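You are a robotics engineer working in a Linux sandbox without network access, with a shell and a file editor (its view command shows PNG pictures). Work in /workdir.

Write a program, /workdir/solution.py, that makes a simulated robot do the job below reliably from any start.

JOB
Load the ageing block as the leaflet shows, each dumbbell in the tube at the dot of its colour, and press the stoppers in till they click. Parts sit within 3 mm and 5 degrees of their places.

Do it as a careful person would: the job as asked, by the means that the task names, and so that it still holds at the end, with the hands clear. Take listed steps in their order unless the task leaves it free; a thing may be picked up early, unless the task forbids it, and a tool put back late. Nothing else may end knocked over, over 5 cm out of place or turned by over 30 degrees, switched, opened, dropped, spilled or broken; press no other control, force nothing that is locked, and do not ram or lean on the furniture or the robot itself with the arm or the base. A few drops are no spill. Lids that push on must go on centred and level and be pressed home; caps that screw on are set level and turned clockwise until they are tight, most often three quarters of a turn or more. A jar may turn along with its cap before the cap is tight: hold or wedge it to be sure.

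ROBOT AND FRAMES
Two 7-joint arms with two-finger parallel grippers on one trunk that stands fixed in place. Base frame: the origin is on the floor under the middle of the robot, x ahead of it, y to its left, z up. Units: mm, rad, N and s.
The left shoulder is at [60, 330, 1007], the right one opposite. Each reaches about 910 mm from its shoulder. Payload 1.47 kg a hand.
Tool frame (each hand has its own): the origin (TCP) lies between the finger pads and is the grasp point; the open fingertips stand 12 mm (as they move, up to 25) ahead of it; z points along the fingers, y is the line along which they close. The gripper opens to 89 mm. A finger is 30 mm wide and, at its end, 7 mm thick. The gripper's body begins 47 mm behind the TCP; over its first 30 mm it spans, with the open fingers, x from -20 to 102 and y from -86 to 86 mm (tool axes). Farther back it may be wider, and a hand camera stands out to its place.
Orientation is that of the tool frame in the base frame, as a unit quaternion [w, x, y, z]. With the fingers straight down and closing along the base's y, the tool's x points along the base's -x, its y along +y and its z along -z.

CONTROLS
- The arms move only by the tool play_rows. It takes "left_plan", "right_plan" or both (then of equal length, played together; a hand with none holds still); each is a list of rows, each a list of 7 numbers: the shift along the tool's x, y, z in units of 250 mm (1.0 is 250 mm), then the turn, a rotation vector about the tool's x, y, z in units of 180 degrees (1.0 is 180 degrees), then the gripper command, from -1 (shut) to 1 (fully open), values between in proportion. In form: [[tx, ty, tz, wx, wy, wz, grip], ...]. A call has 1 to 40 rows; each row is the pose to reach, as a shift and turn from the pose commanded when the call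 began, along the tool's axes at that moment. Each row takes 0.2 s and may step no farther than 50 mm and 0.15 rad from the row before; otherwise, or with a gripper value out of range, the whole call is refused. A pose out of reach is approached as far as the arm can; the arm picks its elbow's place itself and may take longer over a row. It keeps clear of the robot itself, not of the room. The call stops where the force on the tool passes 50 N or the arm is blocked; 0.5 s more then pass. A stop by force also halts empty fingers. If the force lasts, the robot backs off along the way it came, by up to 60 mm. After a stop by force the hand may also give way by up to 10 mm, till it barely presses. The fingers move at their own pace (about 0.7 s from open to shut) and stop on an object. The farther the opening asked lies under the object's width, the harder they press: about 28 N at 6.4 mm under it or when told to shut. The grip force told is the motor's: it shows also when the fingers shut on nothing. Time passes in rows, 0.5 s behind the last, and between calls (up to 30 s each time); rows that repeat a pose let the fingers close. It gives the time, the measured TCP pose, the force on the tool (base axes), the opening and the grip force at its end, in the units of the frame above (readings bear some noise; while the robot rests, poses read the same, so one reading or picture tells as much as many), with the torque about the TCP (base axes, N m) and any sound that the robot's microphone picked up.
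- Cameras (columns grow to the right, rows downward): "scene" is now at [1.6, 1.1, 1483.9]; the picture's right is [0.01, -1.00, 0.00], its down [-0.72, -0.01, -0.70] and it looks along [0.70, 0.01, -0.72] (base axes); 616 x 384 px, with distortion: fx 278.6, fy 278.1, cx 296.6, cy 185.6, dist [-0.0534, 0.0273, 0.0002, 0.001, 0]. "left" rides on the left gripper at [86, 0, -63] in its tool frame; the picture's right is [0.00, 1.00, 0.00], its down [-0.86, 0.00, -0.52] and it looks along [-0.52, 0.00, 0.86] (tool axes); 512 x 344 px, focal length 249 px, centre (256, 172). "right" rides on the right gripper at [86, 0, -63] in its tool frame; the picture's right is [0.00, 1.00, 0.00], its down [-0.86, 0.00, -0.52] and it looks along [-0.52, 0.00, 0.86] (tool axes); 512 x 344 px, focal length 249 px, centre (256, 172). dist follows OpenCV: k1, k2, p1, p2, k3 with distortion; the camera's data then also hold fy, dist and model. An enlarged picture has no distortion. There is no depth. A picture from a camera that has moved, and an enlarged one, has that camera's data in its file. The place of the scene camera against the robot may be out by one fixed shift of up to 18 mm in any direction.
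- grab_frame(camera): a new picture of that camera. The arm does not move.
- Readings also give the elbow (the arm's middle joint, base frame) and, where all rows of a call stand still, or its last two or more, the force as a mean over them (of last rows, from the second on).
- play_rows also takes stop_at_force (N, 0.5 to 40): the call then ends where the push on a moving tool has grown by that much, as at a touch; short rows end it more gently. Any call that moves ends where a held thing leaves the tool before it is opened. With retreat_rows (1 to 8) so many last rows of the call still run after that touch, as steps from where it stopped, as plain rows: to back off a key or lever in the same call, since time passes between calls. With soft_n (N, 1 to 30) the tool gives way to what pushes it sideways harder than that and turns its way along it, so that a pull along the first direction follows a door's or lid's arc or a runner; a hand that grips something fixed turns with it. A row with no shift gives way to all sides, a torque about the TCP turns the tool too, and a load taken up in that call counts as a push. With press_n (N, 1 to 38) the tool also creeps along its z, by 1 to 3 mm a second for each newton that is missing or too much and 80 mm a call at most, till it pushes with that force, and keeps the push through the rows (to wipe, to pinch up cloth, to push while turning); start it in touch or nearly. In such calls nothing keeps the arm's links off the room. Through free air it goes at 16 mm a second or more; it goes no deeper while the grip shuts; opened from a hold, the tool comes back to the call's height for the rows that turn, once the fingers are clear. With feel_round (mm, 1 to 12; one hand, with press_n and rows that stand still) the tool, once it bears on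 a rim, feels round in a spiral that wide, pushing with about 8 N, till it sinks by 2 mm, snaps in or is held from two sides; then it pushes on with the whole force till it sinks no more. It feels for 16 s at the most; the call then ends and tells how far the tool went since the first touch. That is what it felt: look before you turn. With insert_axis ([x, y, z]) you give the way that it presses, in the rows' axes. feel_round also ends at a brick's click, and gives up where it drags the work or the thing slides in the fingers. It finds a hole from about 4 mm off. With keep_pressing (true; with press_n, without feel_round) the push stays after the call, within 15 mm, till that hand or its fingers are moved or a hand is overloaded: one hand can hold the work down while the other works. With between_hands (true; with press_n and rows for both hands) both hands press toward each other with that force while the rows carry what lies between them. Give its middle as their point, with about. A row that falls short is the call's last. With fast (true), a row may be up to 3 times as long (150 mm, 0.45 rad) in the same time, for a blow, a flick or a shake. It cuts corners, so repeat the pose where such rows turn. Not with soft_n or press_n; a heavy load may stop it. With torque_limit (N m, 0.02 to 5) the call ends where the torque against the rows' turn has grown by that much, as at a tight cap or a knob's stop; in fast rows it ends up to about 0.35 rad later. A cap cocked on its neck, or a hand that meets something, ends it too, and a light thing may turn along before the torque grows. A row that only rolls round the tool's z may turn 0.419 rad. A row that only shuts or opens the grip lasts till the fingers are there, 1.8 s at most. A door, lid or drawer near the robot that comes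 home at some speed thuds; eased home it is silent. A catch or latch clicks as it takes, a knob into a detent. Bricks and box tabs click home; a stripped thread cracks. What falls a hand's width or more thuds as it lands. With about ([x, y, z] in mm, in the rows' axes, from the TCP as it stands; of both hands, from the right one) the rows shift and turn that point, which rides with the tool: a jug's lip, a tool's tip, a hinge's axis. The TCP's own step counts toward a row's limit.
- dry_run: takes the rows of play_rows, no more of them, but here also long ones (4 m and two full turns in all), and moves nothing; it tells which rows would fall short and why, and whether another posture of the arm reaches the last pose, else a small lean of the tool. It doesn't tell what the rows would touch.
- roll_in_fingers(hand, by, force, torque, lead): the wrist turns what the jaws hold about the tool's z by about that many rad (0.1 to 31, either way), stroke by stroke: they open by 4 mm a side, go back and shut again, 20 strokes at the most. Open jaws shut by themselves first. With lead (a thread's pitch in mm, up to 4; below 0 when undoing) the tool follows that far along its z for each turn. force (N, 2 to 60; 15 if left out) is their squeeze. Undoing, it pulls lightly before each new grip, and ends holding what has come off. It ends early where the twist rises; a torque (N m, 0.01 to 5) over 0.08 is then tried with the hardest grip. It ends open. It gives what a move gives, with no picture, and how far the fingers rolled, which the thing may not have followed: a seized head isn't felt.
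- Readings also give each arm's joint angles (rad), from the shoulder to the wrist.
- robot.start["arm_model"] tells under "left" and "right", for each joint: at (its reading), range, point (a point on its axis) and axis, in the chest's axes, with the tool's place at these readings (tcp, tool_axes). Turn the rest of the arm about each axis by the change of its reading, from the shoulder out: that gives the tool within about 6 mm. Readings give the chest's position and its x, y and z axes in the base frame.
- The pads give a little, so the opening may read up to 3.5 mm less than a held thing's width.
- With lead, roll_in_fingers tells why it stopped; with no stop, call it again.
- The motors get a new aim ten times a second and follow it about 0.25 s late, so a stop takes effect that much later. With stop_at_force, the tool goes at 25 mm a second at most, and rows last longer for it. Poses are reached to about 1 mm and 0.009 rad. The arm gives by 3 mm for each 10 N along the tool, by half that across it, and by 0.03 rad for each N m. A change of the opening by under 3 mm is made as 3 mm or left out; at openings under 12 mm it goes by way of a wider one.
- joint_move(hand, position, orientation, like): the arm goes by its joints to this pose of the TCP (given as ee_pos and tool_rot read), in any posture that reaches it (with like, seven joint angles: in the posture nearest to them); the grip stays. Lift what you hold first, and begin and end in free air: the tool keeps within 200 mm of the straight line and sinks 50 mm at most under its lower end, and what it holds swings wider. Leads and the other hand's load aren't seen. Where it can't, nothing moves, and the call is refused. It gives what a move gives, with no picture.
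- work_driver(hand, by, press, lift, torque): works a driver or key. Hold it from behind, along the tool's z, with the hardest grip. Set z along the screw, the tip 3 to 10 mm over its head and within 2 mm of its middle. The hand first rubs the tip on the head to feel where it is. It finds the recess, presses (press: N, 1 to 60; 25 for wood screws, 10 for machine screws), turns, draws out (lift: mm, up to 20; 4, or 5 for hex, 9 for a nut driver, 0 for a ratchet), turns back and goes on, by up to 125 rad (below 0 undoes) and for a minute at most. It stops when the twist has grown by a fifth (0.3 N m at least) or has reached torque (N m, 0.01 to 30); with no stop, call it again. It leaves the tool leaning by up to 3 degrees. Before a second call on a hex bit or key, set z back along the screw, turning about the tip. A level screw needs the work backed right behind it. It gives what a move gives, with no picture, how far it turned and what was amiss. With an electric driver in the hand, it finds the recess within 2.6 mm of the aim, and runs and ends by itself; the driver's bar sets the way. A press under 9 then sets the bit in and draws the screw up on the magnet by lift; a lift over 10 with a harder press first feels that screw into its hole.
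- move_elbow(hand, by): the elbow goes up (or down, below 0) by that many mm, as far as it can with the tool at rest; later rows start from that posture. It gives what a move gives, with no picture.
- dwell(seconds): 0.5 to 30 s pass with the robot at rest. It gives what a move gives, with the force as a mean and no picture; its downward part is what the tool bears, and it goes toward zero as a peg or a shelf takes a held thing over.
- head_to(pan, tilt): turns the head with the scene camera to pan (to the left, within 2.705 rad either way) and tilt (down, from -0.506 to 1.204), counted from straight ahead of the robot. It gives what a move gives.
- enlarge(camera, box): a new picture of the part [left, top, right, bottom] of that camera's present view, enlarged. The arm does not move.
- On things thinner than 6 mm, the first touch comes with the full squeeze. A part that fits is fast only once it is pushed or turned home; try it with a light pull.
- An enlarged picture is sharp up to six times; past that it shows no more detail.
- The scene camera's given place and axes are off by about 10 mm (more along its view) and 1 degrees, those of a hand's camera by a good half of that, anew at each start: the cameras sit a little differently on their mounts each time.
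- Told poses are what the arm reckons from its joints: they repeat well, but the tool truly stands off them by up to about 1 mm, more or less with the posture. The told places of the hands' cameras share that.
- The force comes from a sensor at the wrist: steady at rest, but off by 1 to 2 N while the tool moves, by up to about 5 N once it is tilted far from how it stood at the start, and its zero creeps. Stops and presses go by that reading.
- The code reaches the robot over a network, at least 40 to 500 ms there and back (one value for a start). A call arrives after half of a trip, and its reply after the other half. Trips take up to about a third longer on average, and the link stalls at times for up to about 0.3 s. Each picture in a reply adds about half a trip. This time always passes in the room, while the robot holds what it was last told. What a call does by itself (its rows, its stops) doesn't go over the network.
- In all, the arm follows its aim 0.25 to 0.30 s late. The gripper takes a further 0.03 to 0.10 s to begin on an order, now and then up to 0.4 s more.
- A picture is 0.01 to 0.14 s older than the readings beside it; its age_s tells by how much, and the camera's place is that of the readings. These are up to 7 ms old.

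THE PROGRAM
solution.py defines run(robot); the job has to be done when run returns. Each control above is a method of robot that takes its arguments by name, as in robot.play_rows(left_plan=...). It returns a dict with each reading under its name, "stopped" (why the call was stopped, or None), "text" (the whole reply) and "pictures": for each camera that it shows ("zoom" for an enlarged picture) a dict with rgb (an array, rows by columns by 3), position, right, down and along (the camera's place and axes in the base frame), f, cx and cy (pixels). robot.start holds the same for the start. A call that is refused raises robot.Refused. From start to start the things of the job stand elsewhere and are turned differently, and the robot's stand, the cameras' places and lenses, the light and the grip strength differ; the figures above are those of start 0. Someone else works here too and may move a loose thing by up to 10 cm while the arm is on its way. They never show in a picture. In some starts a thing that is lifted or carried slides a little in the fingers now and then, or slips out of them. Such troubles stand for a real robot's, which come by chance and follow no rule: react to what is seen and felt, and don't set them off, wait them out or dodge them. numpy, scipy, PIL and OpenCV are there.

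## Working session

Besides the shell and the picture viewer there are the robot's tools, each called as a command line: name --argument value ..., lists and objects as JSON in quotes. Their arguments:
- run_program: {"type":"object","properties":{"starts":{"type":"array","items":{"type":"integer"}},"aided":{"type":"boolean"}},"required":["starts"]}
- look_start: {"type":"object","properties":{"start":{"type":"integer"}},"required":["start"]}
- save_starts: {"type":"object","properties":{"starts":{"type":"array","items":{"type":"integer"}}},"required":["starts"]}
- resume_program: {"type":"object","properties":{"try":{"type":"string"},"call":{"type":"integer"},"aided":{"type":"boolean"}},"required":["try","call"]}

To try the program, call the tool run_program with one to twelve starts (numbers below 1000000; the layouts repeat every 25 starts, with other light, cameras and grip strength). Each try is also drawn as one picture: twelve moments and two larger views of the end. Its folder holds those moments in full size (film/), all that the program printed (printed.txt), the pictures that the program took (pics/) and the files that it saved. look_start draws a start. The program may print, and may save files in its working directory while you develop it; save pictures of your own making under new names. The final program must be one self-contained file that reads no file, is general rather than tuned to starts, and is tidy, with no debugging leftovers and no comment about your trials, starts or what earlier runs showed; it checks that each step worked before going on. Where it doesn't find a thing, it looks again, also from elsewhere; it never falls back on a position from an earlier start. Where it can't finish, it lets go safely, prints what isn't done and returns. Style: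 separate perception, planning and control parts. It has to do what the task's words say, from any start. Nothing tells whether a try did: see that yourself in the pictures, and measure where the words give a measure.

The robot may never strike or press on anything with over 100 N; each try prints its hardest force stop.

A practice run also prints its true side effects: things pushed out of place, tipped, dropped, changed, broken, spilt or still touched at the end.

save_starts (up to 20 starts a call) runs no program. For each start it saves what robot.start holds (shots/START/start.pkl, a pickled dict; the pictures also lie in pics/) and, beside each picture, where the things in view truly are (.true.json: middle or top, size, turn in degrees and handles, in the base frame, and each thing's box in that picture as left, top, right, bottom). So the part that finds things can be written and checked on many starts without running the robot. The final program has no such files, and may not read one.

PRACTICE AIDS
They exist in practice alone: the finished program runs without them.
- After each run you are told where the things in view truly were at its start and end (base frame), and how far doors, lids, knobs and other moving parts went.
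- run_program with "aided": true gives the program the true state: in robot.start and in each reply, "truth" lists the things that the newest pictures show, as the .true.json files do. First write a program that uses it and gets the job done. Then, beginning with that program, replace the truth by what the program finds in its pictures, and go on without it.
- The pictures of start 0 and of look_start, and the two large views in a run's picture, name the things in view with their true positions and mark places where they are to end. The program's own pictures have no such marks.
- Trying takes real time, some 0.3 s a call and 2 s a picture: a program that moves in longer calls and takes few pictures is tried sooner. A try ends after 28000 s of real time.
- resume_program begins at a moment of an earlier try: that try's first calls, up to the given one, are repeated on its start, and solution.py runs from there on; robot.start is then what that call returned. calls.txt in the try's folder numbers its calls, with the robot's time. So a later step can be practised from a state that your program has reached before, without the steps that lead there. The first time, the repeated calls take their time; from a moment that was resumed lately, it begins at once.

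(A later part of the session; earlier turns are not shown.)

run_program --starts '[1,2,3,4,5,6,7,8,9,10,11]' --aided true

```text
start 1: the program ran to its end; ended at 43 s after 32 calls; force stops 0; side effects: none; picture: runs/007_start1/film.png
truly, at the start (base frame, mm): ageing block middle [658.0, 159.0, 855.0], turned 161.0 degrees; ageing tube middle [651.0, 483.0, 888.0], turned -90.0 degrees; small dumbbell middle [571.0, 375.0, 875.0], turned -90.0 degrees; vent pipe middle [680.0, -67.0, 873.0], turned -70.0 degrees; ageing tube middle [650.0, 429.0, 888.0], turned -90.0 degrees; small dumbbell middle [572.0, 483.0, 875.0], turned -90.0 degrees; vent pipe middle [695.0, -108.0, 873.0], turned -70.0 degrees; ageing tube middle [650.0, 375.0, 888.0], turned -90.0 degrees; small dumbbell middle [571.0, 321.0, 875.0], turned -90.0 degrees; vent pipe middle [710.0, -149.0, 873.0], turned -70.0 degrees; ageing tube middle [650.0, 321.0, 888.0], turned -90.0 degrees; small dumbbell middle [571.0, 429.0, 875.0], turned -90.0 degrees; vent pipe middle [725.0, -191.0, 873.0], turned -70.0 degrees; dial thermometer middle [740.0, -233.0, 875.0], turned -70.0 degrees; stopper middle [612.0, -101.0, 851.0], turned -70.0 degrees; stopper middle [630.0, -152.0, 851.0], turned -70.0 degrees
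truly, at the end (base frame, mm): ageing block middle [658.0, 159.0, 855.0], turned 161.0 degrees; ageing tube middle [651.0, 483.0, 888.0], turned -90.0 degrees; small dumbbell middle [571.0, 375.0, 875.0], turned -90.0 degrees; vent pipe middle [680.0, -67.0, 873.0], turned -70.0 degrees; ageing tube middle [650.0, 429.0, 888.0], turned -90.0 degrees; small dumbbell middle [572.0, 483.0, 875.0], turned -90.0 degrees; vent pipe middle [695.0, -108.0, 873.0], turned -70.0 degrees; ageing tube middle [650.0, 375.0, 888.0], turned -90.0 degrees; small dumbbell middle [571.0, 321.0, 875.0], turned -90.0 degrees; vent pipe middle [710.0, -149.0, 873.0], turned -70.0 degrees; ageing tube middle [650.0, 321.0, 888.0], turned -90.0 degrees; small dumbbell middle [571.0, 429.0, 875.0], turned -90.0 degrees; vent pipe middle [725.0, -191.0, 873.0], turned -70.0 degrees; dial thermometer middle [740.0, -233.0, 875.0], turned -70.0 degrees; stopper middle [612.0, -101.0, 851.0], turned -70.0 degrees; stopper middle [630.0, -152.0, 851.0], turned -70.0 degrees

start 2: the program ran to its end; ended at 43 s after 32 calls; force stops 0; side effects: none; picture: runs/007_start2/film.png
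truly, at the start (base frame, mm): ageing block middle [600.0, 51.0, 855.0], turned -28.0 degrees; ageing tube middle [659.0, 415.0, 888.0], turned -83.0 degrees; small dumbbell middle [593.0, 299.0, 875.0], turned -83.0 degrees; vent pipe middle [702.0, -122.0, 873.0], turned -92.0 degrees; ageing tube middle [665.0, 362.0, 888.0], turned -83.0 degrees; small dumbbell middle [581.0, 406.0, 875.0], turned -83.0 degrees; vent pipe middle [701.0, -166.0, 873.0], turned -92.0 degrees; ageing tube middle [671.0, 308.0, 888.0], turned -83.0 degrees; small dumbbell middle [599.0, 245.0, 875.0], turned -83.0 degrees; vent pipe middle [700.0, -210.0, 873.0], turned -92.0 degrees; ageing tube middle [678.0, 254.0, 888.0], turned -83.0 degrees; small dumbbell middle [587.0, 353.0, 875.0], turned -83.0 degrees; vent pipe middle [698.0, -254.0, 873.0], turned -92.0 degrees; dial thermometer middle [697.0, -299.0, 875.0], turned -92.0 degrees; stopper middle [626.0, -128.0, 851.0], turned -92.0 degrees; stopper middle [624.0, -182.0, 851.0], turned -92.0 degrees
truly, at the end (base frame, mm): ageing block middle [600.0, 51.0, 855.0], turned -28.0 degrees; ageing tube middle [659.0, 415.0, 888.0], turned -83.0 degrees; small dumbbell middle [593.0, 299.0, 875.0], turned -83.0 degrees; vent pipe middle [702.0, -122.0, 873.0], turned -92.0 degrees; ageing tube middle [665.0, 362.0, 888.0], turned -83.0 degrees; small dumbbell middle [581.0, 406.0, 875.0], turned -83.0 degrees; vent pipe middle [701.0, -166.0, 873.0], turned -92.0 degrees; ageing tube middle [671.0, 308.0, 888.0], turned -83.0 degrees; small dumbbell middle [599.0, 245.0, 875.0], turned -83.0 degrees; vent pipe middle [700.0, -210.0, 873.0], turned -92.0 degrees; ageing tube middle [678.0, 254.0, 888.0], turned -83.0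 degrees; small dumbbell middle [587.0, 353.0, 875.0], turned -83.0 degrees; vent pipe middle [698.0, -254.0, 873.0], turned -92.0 degrees; dial thermometer middle [697.0, -299.0, 875.0], turned -92.0 degrees; stopper middle [626.0, -128.0, 851.0], turned -92.0 degrees; stopper middle [624.0, -182.0, 851.0], turned -92.0 degrees

start 3: the program ran to its end; ended at 55 s after 32 calls; force stops 0; side effects: none; picture: runs/007_start3/film.png
truly, at the start (base frame, mm): ageing block middle [661.0, 46.0, 855.0], turned 158.0 degrees; ageing tube middle [697.0, 413.0, 888.0], turned -95.0 degrees; small dumbbell middle [608.0, 312.0, 875.0], turned -95.0 degrees; vent pipe middle [736.0, -94.0, 873.0], turned -87.0 degrees; ageing tube middle [692.0, 359.0, 888.0], turned -95.0 degrees; small dumbbell middle [618.0, 420.0, 875.0], turned -95.0 degrees; vent pipe middle [738.0, -138.0, 873.0], turned -87.0 degrees; ageing tube middle [687.0, 305.0, 888.0], turned -95.0 degrees; small dumbbell middle [603.0, 259.0, 875.0], turned -95.0 degrees; vent pipe middle [740.0, -182.0, 873.0], turned -87.0 degrees; ageing tube middle [682.0, 251.0, 888.0], turned -95.0 degrees; small dumbbell middle [613.0, 366.0, 875.0], turned -95.0 degrees; vent pipe middle [743.0, -226.0, 873.0], turned -87.0 degrees; dial thermometer middle [745.0, -271.0, 875.0], turned -87.0 degrees; stopper middle [660.0, -107.0, 851.0], turned -87.0 degrees; stopper middle [663.0, -161.0, 851.0], turned -87.0 degrees
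truly, at the end (base frame, mm): ageing block middle [661.0, 46.0, 855.0], turned 158.0 degrees; ageing tube middle [697.0, 413.0, 888.0], turned -95.0 degrees; vent pipe middle [736.0, -94.0, 873.0], turned -87.0 degrees; vent pipe middle [738.0, -138.0, 873.0], turned -87.0 degrees; ageing tube middle [687.0, 305.0, 888.0], turned -95.0 degrees; small dumbbell middle [603.0, 259.0, 875.0], turned -95.0 degrees; vent pipe middle [740.0, -182.0, 873.0], turned -87.0 degrees; ageing tube middle [682.0, 251.0, 888.0], turned -95.0 degrees; vent pipe middle [743.0, -226.0, 873.0], turned -87.0 degrees; stopper middle [660.0, -107.0, 851.0], turned -87.0 degrees; stopper middle [663.0, -161.0, 851.0], turned -87.0 degrees; stopper middle [666.0, -215.0, 851.0], turned -87.0 degrees; stopper middle [669.0, -269.0, 851.0], turned -87.0 degrees; parts board middle [645.0, 336.0, 845.0], turned -95.0 degrees

start 4: the program ran to its end; ended at 48 s after 32 calls; force stops 0; side effects: none; picture: runs/007_start4/film.png
truly, at the start (base frame, mm): ageing block middle [664.0, -54.0, 855.0], turned -58.0 degrees; ageing tube middle [744.0, 328.0, 888.0], turned -108.0 degrees; small dumbbell middle [635.0, 251.0, 875.0], turned -108.0 degrees; vent pipe middle [645.0, -255.0, 873.0], turned -75.0 degrees; ageing tube middle [727.0, 277.0, 888.0], turned -108.0 degrees; small dumbbell middle [669.0, 353.0, 875.0], turned -108.0 degrees; vent pipe middle [657.0, -298.0, 873.0], turned -75.0 degrees; ageing tube middle [710.0, 226.0, 888.0], turned -108.0 degrees; small dumbbell middle [618.0, 199.0, 875.0], turned -108.0 degrees; vent pipe middle [668.0, -340.0, 873.0], turned -75.0 degrees; ageing tube middle [692.0, 175.0, 888.0], turned -108.0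 degrees; small dumbbell middle [652.0, 302.0, 875.0], turned -108.0 degrees; vent pipe middle [679.0, -383.0, 873.0], turned -75.0 degrees; dial thermometer middle [690.0, -426.0, 875.0], turned -75.0 degrees; stopper middle [574.0, -283.0, 851.0], turned -75.0 degrees; stopper middle [588.0, -335.0, 851.0], turned -75.0 degrees
truly, at the end (base frame, mm): ageing block middle [664.0, -54.0, 855.0], turned -58.0 degrees; ageing tube middle [744.0, 328.0, 888.0], turned -108.0 degrees; small dumbbell middle [635.0, 251.0, 875.0], turned -108.0 degrees; vent pipe middle [645.0, -255.0, 873.0], turned -75.0 degrees; ageing tube middle [727.0, 277.0, 888.0], turned -108.0 degrees; small dumbbell middle [669.0, 353.0, 875.0], turned -108.0 degrees; vent pipe middle [657.0, -298.0, 873.0], turned -75.0 degrees; ageing tube middle [710.0, 226.0, 888.0], turned -108.0 degrees; small dumbbell middle [618.0, 199.0, 875.0], turned -108.0 degrees; vent pipe middle [668.0, -340.0, 873.0], turned -75.0 degrees; ageing tube middle [692.0, 175.0, 888.0], turned -108.0 degrees; small dumbbell middle [652.0, 302.0, 875.0], turned -108.0 degrees; vent pipe middle [679.0, -383.0, 873.0], turned -75.0 degrees; dial thermometer middle [690.0, -426.0, 875.0], turned -75.0 degrees; stopper middle [574.0, -283.0, 851.0], turned -75.0 degrees; stopper middle [588.0, -335.0, 851.0], turned -75.0 degrees

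start 5: the program ran to its end; ended at 42 s after 32 calls; force stops 0; side effects: none; picture: runs/007_start5/film.png
truly, at the start (base frame, mm): ageing block middle [677.0, 44.0, 855.0], turned -85.0 degrees; ageing tube middle [647.0, 435.0, 888.0], turned -85.0 degrees; small dumbbell middle [578.0, 321.0, 875.0], turned -85.0 degrees; ageing tube middle [651.0, 382.0, 888.0], turned -85.0 degrees; ageing tube middle [656.0, 328.0, 888.0], turned -85.0 degrees; small dumbbell middle [583.0, 267.0, 875.0], turned -85.0 degrees; ageing tube middle [661.0, 274.0, 888.0], turned -85.0 degrees; vent pipe middle [734.0, -266.0, 873.0], turned -65.0 degrees; dial thermometer middle [753.0, -307.0, 875.0], turned -65.0 degrees; stopper middle [613.0, -187.0, 851.0], turned -65.0 degrees; stopper middle [636.0, -236.0, 851.0], turned -65.0 degrees; stopper middle [659.0, -285.0, 851.0], turned -65.0 degrees; stopper middle [682.0, -334.0, 851.0], turned -65.0 degrees; guide bar middle [604.0, 735.0, 851.0], turned -90.0 degrees; spacer disc middle [664.0, 680.0, 847.0], turned -90.0 degrees; spacer disc middle [664.0, 735.0, 847.0], turned -90.0 degrees
truly, at the end (base frame, mm): ageing block middle [677.0, 44.0, 855.0], turned -85.0 degrees; ageing tube middle [647.0, 435.0, 888.0], turned -85.0 degrees; vent pipe middle [679.0, -146.0, 873.0], turned -65.0 degrees; ageing tube middle [651.0, 382.0, 888.0], turned -85.0 degrees; vent pipe middle [697.0, -186.0, 873.0], turned -65.0 degrees; ageing tube middle [656.0, 328.0, 888.0], turned -85.0 degrees; small dumbbell middle [583.0, 267.0, 875.0], turned -85.0 degrees; vent pipe middle [716.0, -226.0, 873.0], turned -65.0 degrees; ageing tube middle [661.0, 274.0, 888.0], turned -85.0 degrees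; vent pipe middle [734.0, -266.0, 873.0], turned -65.0 degrees; stopper middle [613.0, -187.0, 851.0], turned -65.0 degrees; stopper middle [636.0, -236.0, 851.0], turned -65.0 degrees; stopper middle [659.0, -285.0, 851.0], turned -65.0 degrees; stopper middle [682.0, -334.0, 851.0], turned -65.0 degrees; parts board middle [610.0, 351.0, 845.0], turned -85.0 degrees; parts board middle [677.0, -247.0, 850.0], turned -65.0 degrees
truly, parts that move: third island drawer slides from 0 (shut) to 360 (open) mm: 0 at the start, 0 to 0 on the way, 0 at the end

start 6: the program ran to its end; ended at 47 s after 32 calls; force stops 0; side effects: none; picture: runs/007_start6/film.png
truly, at the start (base frame, mm): ageing block middle [650.0, 25.0, 855.0], turned -160.0 degrees; ageing tube middle [679.0, 422.0, 888.0], turned -86.0 degrees; small dumbbell middle [607.0, 308.0, 875.0], turned -86.0 degrees; vent pipe middle [717.0, -154.0, 873.0], turned -110.0 degrees; ageing tube middle [682.0, 368.0, 888.0], turned -86.0 degrees; small dumbbell middle [600.0, 416.0, 875.0], turned -86.0 degrees; vent pipe middle [702.0, -195.0, 873.0], turned -110.0 degrees; ageing tube middle [686.0, 314.0, 888.0], turned -86.0 degrees; small dumbbell middle [611.0, 255.0, 875.0], turned -86.0 degrees; vent pipe middle [687.0, -237.0, 873.0], turned -110.0 degrees; ageing tube middle [690.0, 260.0, 888.0], turned -86.0 degrees; small dumbbell middle [604.0, 362.0, 875.0], turned -86.0 degrees; vent pipe middle [672.0, -278.0, 873.0], turned -110.0 degrees; dial thermometer middle [657.0, -320.0, 875.0], turned -110.0 degrees; stopper middle [643.0, -136.0, 851.0], turned -110.0 degrees; stopper middle [624.0, -187.0, 851.0], turned -110.0 degrees
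truly, at the end (base frame, mm): ageing block middle [650.0, 25.0, 855.0], turned -160.0 degrees; ageing tube middle [679.0, 422.0, 888.0], turned -86.0 degrees; small dumbbell middle [607.0, 308.0, 875.0], turned -86.0 degrees; vent pipe middle [717.0, -154.0, 873.0], turned -110.0 degrees; ageing tube middle [682.0, 368.0, 888.0], turned -86.0 degrees; small dumbbell middle [600.0, 416.0, 875.0], turned -86.0 degrees; vent pipe middle [702.0, -195.0, 873.0], turned -110.0 degrees; ageing tube middle [686.0, 314.0, 888.0], turned -86.0 degrees; small dumbbell middle [611.0, 255.0, 875.0], turned -86.0 degrees; vent pipe middle [687.0, -237.0, 873.0], turned -110.0 degrees; ageing tube middle [690.0, 260.0, 888.0], turned -86.0 degrees; small dumbbell middle [604.0, 362.0, 875.0], turned -86.0 degrees; vent pipe middle [672.0, -278.0, 873.0], turned -110.0 degrees; dial thermometer middle [657.0, -320.0, 875.0], turned -110.0 degrees; stopper middle [643.0, -136.0, 851.0], turned -110.0 degrees; stopper middle [624.0, -187.0, 851.0], turned -110.0 degrees

start 7: the program ran to its end; ended at 48 s after 32 calls; force stops 0; side effects: none; picture: runs/007_start7/film.png
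truly, at the start (base frame, mm): ageing block middle [627.0, 96.0, 855.0], turned -105.0 degrees; ageing tube middle [721.0, 502.0, 888.0], turned -78.0 degrees; vent pipe middle [667.0, -123.0, 873.0], turned -97.0 degrees; ageing tube middle [732.0, 449.0, 888.0], turned -78.0 degrees; small dumbbell middle [643.0, 486.0, 875.0], turned -78.0 degrees; vent pipe middle [662.0, -166.0, 873.0], turned -97.0 degrees; ageing tube middle [742.0, 396.0, 888.0], turned -78.0 degrees; vent pipe middle [657.0, -210.0, 873.0], turned -97.0 degrees; ageing tube middle [753.0, 343.0, 888.0], turned -78.0 degrees; small dumbbell middle [654.0, 433.0, 875.0], turned -78.0 degrees; vent pipe middle [652.0, -254.0, 873.0], turned -97.0 degrees; dial thermometer middle [647.0, -298.0, 875.0], turned -97.0 degrees; stopper middle [590.0, -123.0, 851.0], turned -97.0 degrees; stopper middle [584.0, -176.0, 851.0], turned -97.0 degrees; stopper middle [578.0, -230.0, 851.0], turned -97.0 degrees; stopper middle [572.0, -284.0, 851.0], turned -97.0 degrees
truly, at the end (base frame, mm): ageing block middle [627.0, 96.0, 855.0], turned -105.0 degrees; ageing tube middle [721.0, 502.0, 888.0], turned -78.0 degrees; vent pipe middle [667.0, -123.0, 873.0], turned -97.0 degrees; ageing tube middle [732.0, 449.0, 888.0], turned -78.0 degrees; vent pipe middle [662.0, -166.0, 873.0], turned -97.0 degrees; ageing tube middle [742.0, 396.0, 888.0], turned -78.0 degrees; vent pipe middle [657.0, -210.0, 873.0], turned -97.0 degrees; ageing tube middle [753.0, 343.0, 888.0], turned -78.0 degrees; vent pipe middle [652.0, -254.0, 873.0], turned -97.0 degrees; dial thermometer middle [647.0, -298.0, 875.0], turned -97.0 degrees; stopper middle [590.0, -123.0, 851.0], turned -97.0 degrees; stopper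 middle [584.0, -176.0, 851.0], turned -97.0 degrees; stopper middle [578.0, -230.0, 851.0], turned -97.0 degrees; stopper middle [572.0, -284.0, 851.0], turned -97.0 degrees; parts board middle [613.0, -207.0, 850.0], turned -97.0 degrees; parts board middle [694.0, 413.0, 845.0], turned -78.0 degrees

start 8: the program ran to its end; ended at 53 s after 32 calls; force stops 0; side effects: none; picture: runs/007_start8/film.png
truly, at the start (base frame, mm): ageing block middle [668.0, 140.0, 855.0], turned 126.0 degrees; ageing tube middle [665.0, 537.0, 888.0], turned -78.0 degrees; small dumbbell middle [611.0, 414.0, 875.0], turned -78.0 degrees; vent pipe middle [727.0, -63.0, 873.0], turned -111.0 degrees; ageing tube middle [677.0, 484.0, 888.0], turned -78.0 degrees; small dumbbell middle [588.0, 520.0, 875.0], turned -78.0 degrees; vent pipe middle [711.0, -105.0, 873.0], turned -111.0 degrees; ageing tube middle [688.0, 431.0, 888.0], turned -78.0 degrees; small dumbbell middle [623.0, 362.0, 875.0], turned -78.0 degrees; vent pipe middle [695.0, -146.0, 873.0], turned -111.0 degrees; ageing tube middle [700.0, 379.0, 888.0], turned -78.0 degrees; small dumbbell middle [600.0, 467.0, 875.0], turned -78.0 degrees; vent pipe middle [679.0, -187.0, 873.0], turned -111.0 degrees; dial thermometer middle [663.0, -229.0, 875.0], turned -111.0 degrees; stopper middle [653.0, -44.0, 851.0], turned -111.0 degrees; stopper middle [633.0, -95.0, 851.0], turned -111.0 degrees
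truly, at the end (base frame, mm): ageing block middle [668.0, 140.0, 855.0], turned 126.0 degrees; ageing tube middle [665.0, 537.0, 888.0], turned -78.0 degrees; small dumbbell middle [611.0, 414.0, 875.0], turned -78.0 degrees; vent pipe middle [727.0, -63.0, 873.0], turned -111.0 degrees; ageing tube middle [677.0, 484.0, 888.0], turned -78.0 degrees; small dumbbell middle [588.0, 520.0, 875.0], turned -78.0 degrees; vent pipe middle [711.0, -105.0, 873.0], turned -111.0 degrees; ageing tube middle [688.0, 431.0, 888.0], turned -78.0 degrees; small dumbbell middle [623.0, 362.0, 875.0], turned -78.0 degrees; vent pipe middle [695.0, -146.0, 873.0], turned -111.0 degrees; ageing tube middle [700.0, 379.0, 888.0], turned -78.0 degrees; small dumbbell middle [600.0, 467.0, 875.0], turned -78.0 degrees; vent pipe middle [679.0, -187.0, 873.0], turned -111.0 degrees; dial thermometer middle [663.0, -229.0, 875.0], turned -111.0 degrees; stopper middle [653.0, -44.0, 851.0], turned -111.0 degrees; stopper middle [633.0, -95.0, 851.0], turned -111.0 degrees

start 9: the program ran to its end; ended at 48 s after 32 calls; force stops 0; side effects: none; picture: runs/007_start9/film.png
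truly, at the start (base frame, mm): ageing block middle [644.0, 140.0, 855.0], turned -90.0 degrees; ageing tube middle [652.0, 520.0, 888.0], turned -71.0 degrees; small dumbbell middle [612.0, 392.0, 875.0], turned -71.0 degrees; vent pipe middle [695.0, -49.0, 873.0], turned -102.0 degrees; ageing tube middle [669.0, 469.0, 888.0], turned -71.0 degrees; small dumbbell middle [577.0, 494.0, 875.0], turned -71.0 degrees; vent pipe middle [686.0, -92.0, 873.0], turned -102.0 degrees; ageing tube middle [687.0, 418.0, 888.0], turned -71.0 degrees; small dumbbell middle [630.0, 341.0, 875.0], turned -71.0 degrees; vent pipe middle [677.0, -135.0, 873.0], turned -102.0 degrees; ageing tube middle [704.0, 367.0, 888.0], turned -71.0 degrees; small dumbbell middle [594.0, 443.0, 875.0], turned -71.0 degrees; vent pipe middle [668.0, -178.0, 873.0], turned -102.0 degrees; dial thermometer middle [659.0, -222.0, 875.0], turned -102.0 degrees; stopper middle [619.0, -42.0, 851.0], turned -102.0 degrees; stopper middle [608.0, -95.0, 851.0], turned -102.0 degrees
truly, at the end (base frame, mm): ageing block middle [644.0, 140.0, 855.0], turned -90.0 degrees; ageing tube middle [652.0, 520.0, 888.0], turned -71.0 degrees; small dumbbell middle [612.0, 392.0, 875.0], turned -71.0 degrees; vent pipe middle [695.0, -49.0, 873.0], turned -102.0 degrees; ageing tube middle [669.0, 469.0, 888.0], turned -71.0 degrees; small dumbbell middle [577.0, 494.0, 875.0], turned -71.0 degrees; vent pipe middle [686.0, -92.0, 873.0], turned -102.0 degrees; ageing tube middle [687.0, 418.0, 888.0], turned -71.0 degrees; small dumbbell middle [630.0, 341.0, 875.0], turned -71.0 degrees; vent pipe middle [677.0, -135.0, 873.0], turned -102.0 degrees; ageing tube middle [704.0, 367.0, 888.0], turned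 -71.0 degrees; small dumbbell middle [594.0, 443.0, 875.0], turned -71.0 degrees; vent pipe middle [668.0, -178.0, 873.0], turned -102.0 degrees; dial thermometer middle [659.0, -222.0, 875.0], turned -102.0 degrees; stopper middle [619.0, -42.0, 851.0], turned -102.0 degrees; stopper middle [608.0, -95.0, 851.0], turned -102.0 degrees

start 10: the program ran to its end; ended at 47 s after 32 calls; force stops 0; side effects: none; picture: runs/007_start10/film.png
truly, at the start (base frame, mm): ageing block middle [653.0, -4.0, 855.0], turned -81.0 degrees; ageing tube middle [644.0, 378.0, 888.0], turned -86.0 degrees; small dumbbell middle [573.0, 264.0, 875.0], turned -86.0 degrees; vent pipe middle [745.0, -196.0, 873.0], turned -101.0 degrees; ageing tube middle [648.0, 324.0, 888.0], turned -86.0 degrees; small dumbbell middle [565.0, 372.0, 875.0], turned -86.0 degrees; vent pipe middle [736.0, -239.0, 873.0], turned -101.0 degrees; ageing tube middle [652.0, 270.0, 888.0], turned -86.0 degrees; small dumbbell middle [577.0, 211.0, 875.0], turned -86.0 degrees; vent pipe middle [727.0, -282.0, 873.0], turned -101.0 degrees; ageing tube middle [656.0, 216.0, 888.0], turned -86.0 degrees; small dumbbell middle [569.0, 318.0, 875.0], turned -86.0 degrees; vent pipe middle [719.0, -326.0, 873.0], turned -101.0 degrees; dial thermometer middle [710.0, -370.0, 875.0], turned -101.0 degrees; stopper middle [668.0, -190.0, 851.0], turned -101.0 degrees; stopper middle [658.0, -243.0, 851.0], turned -101.0 degrees
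truly, at the end (base frame, mm): ageing block middle [653.0, -4.0, 855.0], turned -81.0 degrees; ageing tube middle [644.0, 378.0, 888.0], turned -86.0 degrees; small dumbbell middle [573.0, 264.0, 875.0], turned -86.0 degrees; vent pipe middle [745.0, -196.0, 873.0], turned -101.0 degrees; ageing tube middle [648.0, 324.0, 888.0], turned -86.0 degrees; small dumbbell middle [565.0, 372.0, 875.0], turned -86.0 degrees; vent pipe middle [736.0, -239.0, 873.0], turned -101.0 degrees; ageing tube middle [652.0, 270.0, 888.0], turned -86.0 degrees; small dumbbell middle [577.0, 211.0, 875.0], turned -86.0 degrees; vent pipe middle [727.0, -282.0, 873.0], turned -101.0 degrees; ageing tube middle [656.0, 216.0, 888.0], turned -86.0 degrees; small dumbbell middle [569.0, 318.0, 875.0], turned -86.0 degrees; vent pipe middle [719.0, -326.0, 873.0], turned -101.0 degrees; dial thermometer middle [710.0, -370.0, 875.0], turned -101.0 degrees; stopper middle [668.0, -190.0, 851.0], turned -101.0 degrees; stopper middle [658.0, -243.0, 851.0], turned -101.0 degrees

start 11: the program ran to its end; ended at 52 s after 32 calls; force stops 0; side effects: none; picture: runs/007_start11/film.png
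truly, at the start (base frame, mm): ageing block middle [666.0, 151.0, 855.0], turned -161.0 degrees; ageing tube middle [739.0, 478.0, 888.0], turned -90.0 degrees; small dumbbell middle [661.0, 369.0, 875.0], turned -90.0 degrees; vent pipe middle [732.0, -134.0, 873.0], turned -97.0 degrees; ageing tube middle [739.0, 424.0, 888.0], turned -90.0 degrees; small dumbbell middle [660.0, 477.0, 875.0], turned -90.0 degrees; vent pipe middle [727.0, -178.0, 873.0], turned -97.0 degrees; ageing tube middle [740.0, 370.0, 888.0], turned -90.0 degrees; small dumbbell middle [661.0, 315.0, 875.0], turned -90.0 degrees; vent pipe middle [721.0, -222.0, 873.0], turned -97.0 degrees; ageing tube middle [740.0, 316.0, 888.0], turned -90.0 degrees; small dumbbell middle [660.0, 423.0, 875.0], turned -90.0 degrees; vent pipe middle [715.0, -265.0, 873.0], turned -97.0 degrees; dial thermometer middle [709.0, -310.0, 875.0], turned -97.0 degrees; stopper middle [656.0, -133.0, 851.0], turned -97.0 degrees; stopper middle [649.0, -187.0, 851.0], turned -97.0 degrees
truly, at the end (base frame, mm): ageing block middle [666.0, 151.0, 855.0], turned -161.0 degrees; ageing tube middle [739.0, 478.0, 888.0], turned -90.0 degrees; small dumbbell middle [661.0, 369.0, 875.0], turned -90.0 degrees; vent pipe middle [732.0, -134.0, 873.0], turned -97.0 degrees; ageing tube middle [739.0, 424.0, 888.0], turned -90.0 degrees; small dumbbell middle [660.0, 477.0, 875.0], turned -90.0 degrees; vent pipe middle [727.0, -178.0, 873.0], turned -97.0 degrees; ageing tube middle [740.0, 370.0, 888.0], turned -90.0 degrees; small dumbbell middle [661.0, 315.0, 875.0], turned -90.0 degrees; vent pipe middle [721.0, -222.0, 873.0], turned -97.0 degrees; ageing tube middle [740.0, 316.0, 888.0], turned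 -90.0 degrees; small dumbbell middle [660.0, 423.0, 875.0], turned -90.0 degrees; vent pipe middle [715.0, -265.0, 873.0], turned -97.0 degrees; dial thermometer middle [709.0, -310.0, 875.0], turned -97.0 degrees; stopper middle [656.0, -133.0, 851.0], turned -97.0 degrees; stopper middle [649.0, -187.0, 851.0], turned -97.0 degrees
```

```bash
cd /workdir; ls runs; python3 - <<'E'
import pickle,glob,cv2,numpy as np
ims=[]
for f in sorted(glob.glob('runs/*/data.pkl')):
    o=pickle.load(open(f,'rb'))
    ims+=[x['pic']['rgb'][...,::-1] for x in o if x['tag']=='over']
while len(ims)%4: ims.append(ims[0]*0)
S=np.vstack([np.hstack(ims[i:i+4]) for i in range(0,len(ims),4)])
cv2.imwrite('pics/s.png',cv2.resize(S,None,fx=.9,fy=.9,interpolation=cv2.INTER_AREA))
E
```

```text
002_start0
003_start0
004_start0
005_start0
006_start0
007_start1
007_start10
007_start11
007_start2
007_start3
007_start4
007_start5
007_start6
007_start7
007_start8
007_start9
```

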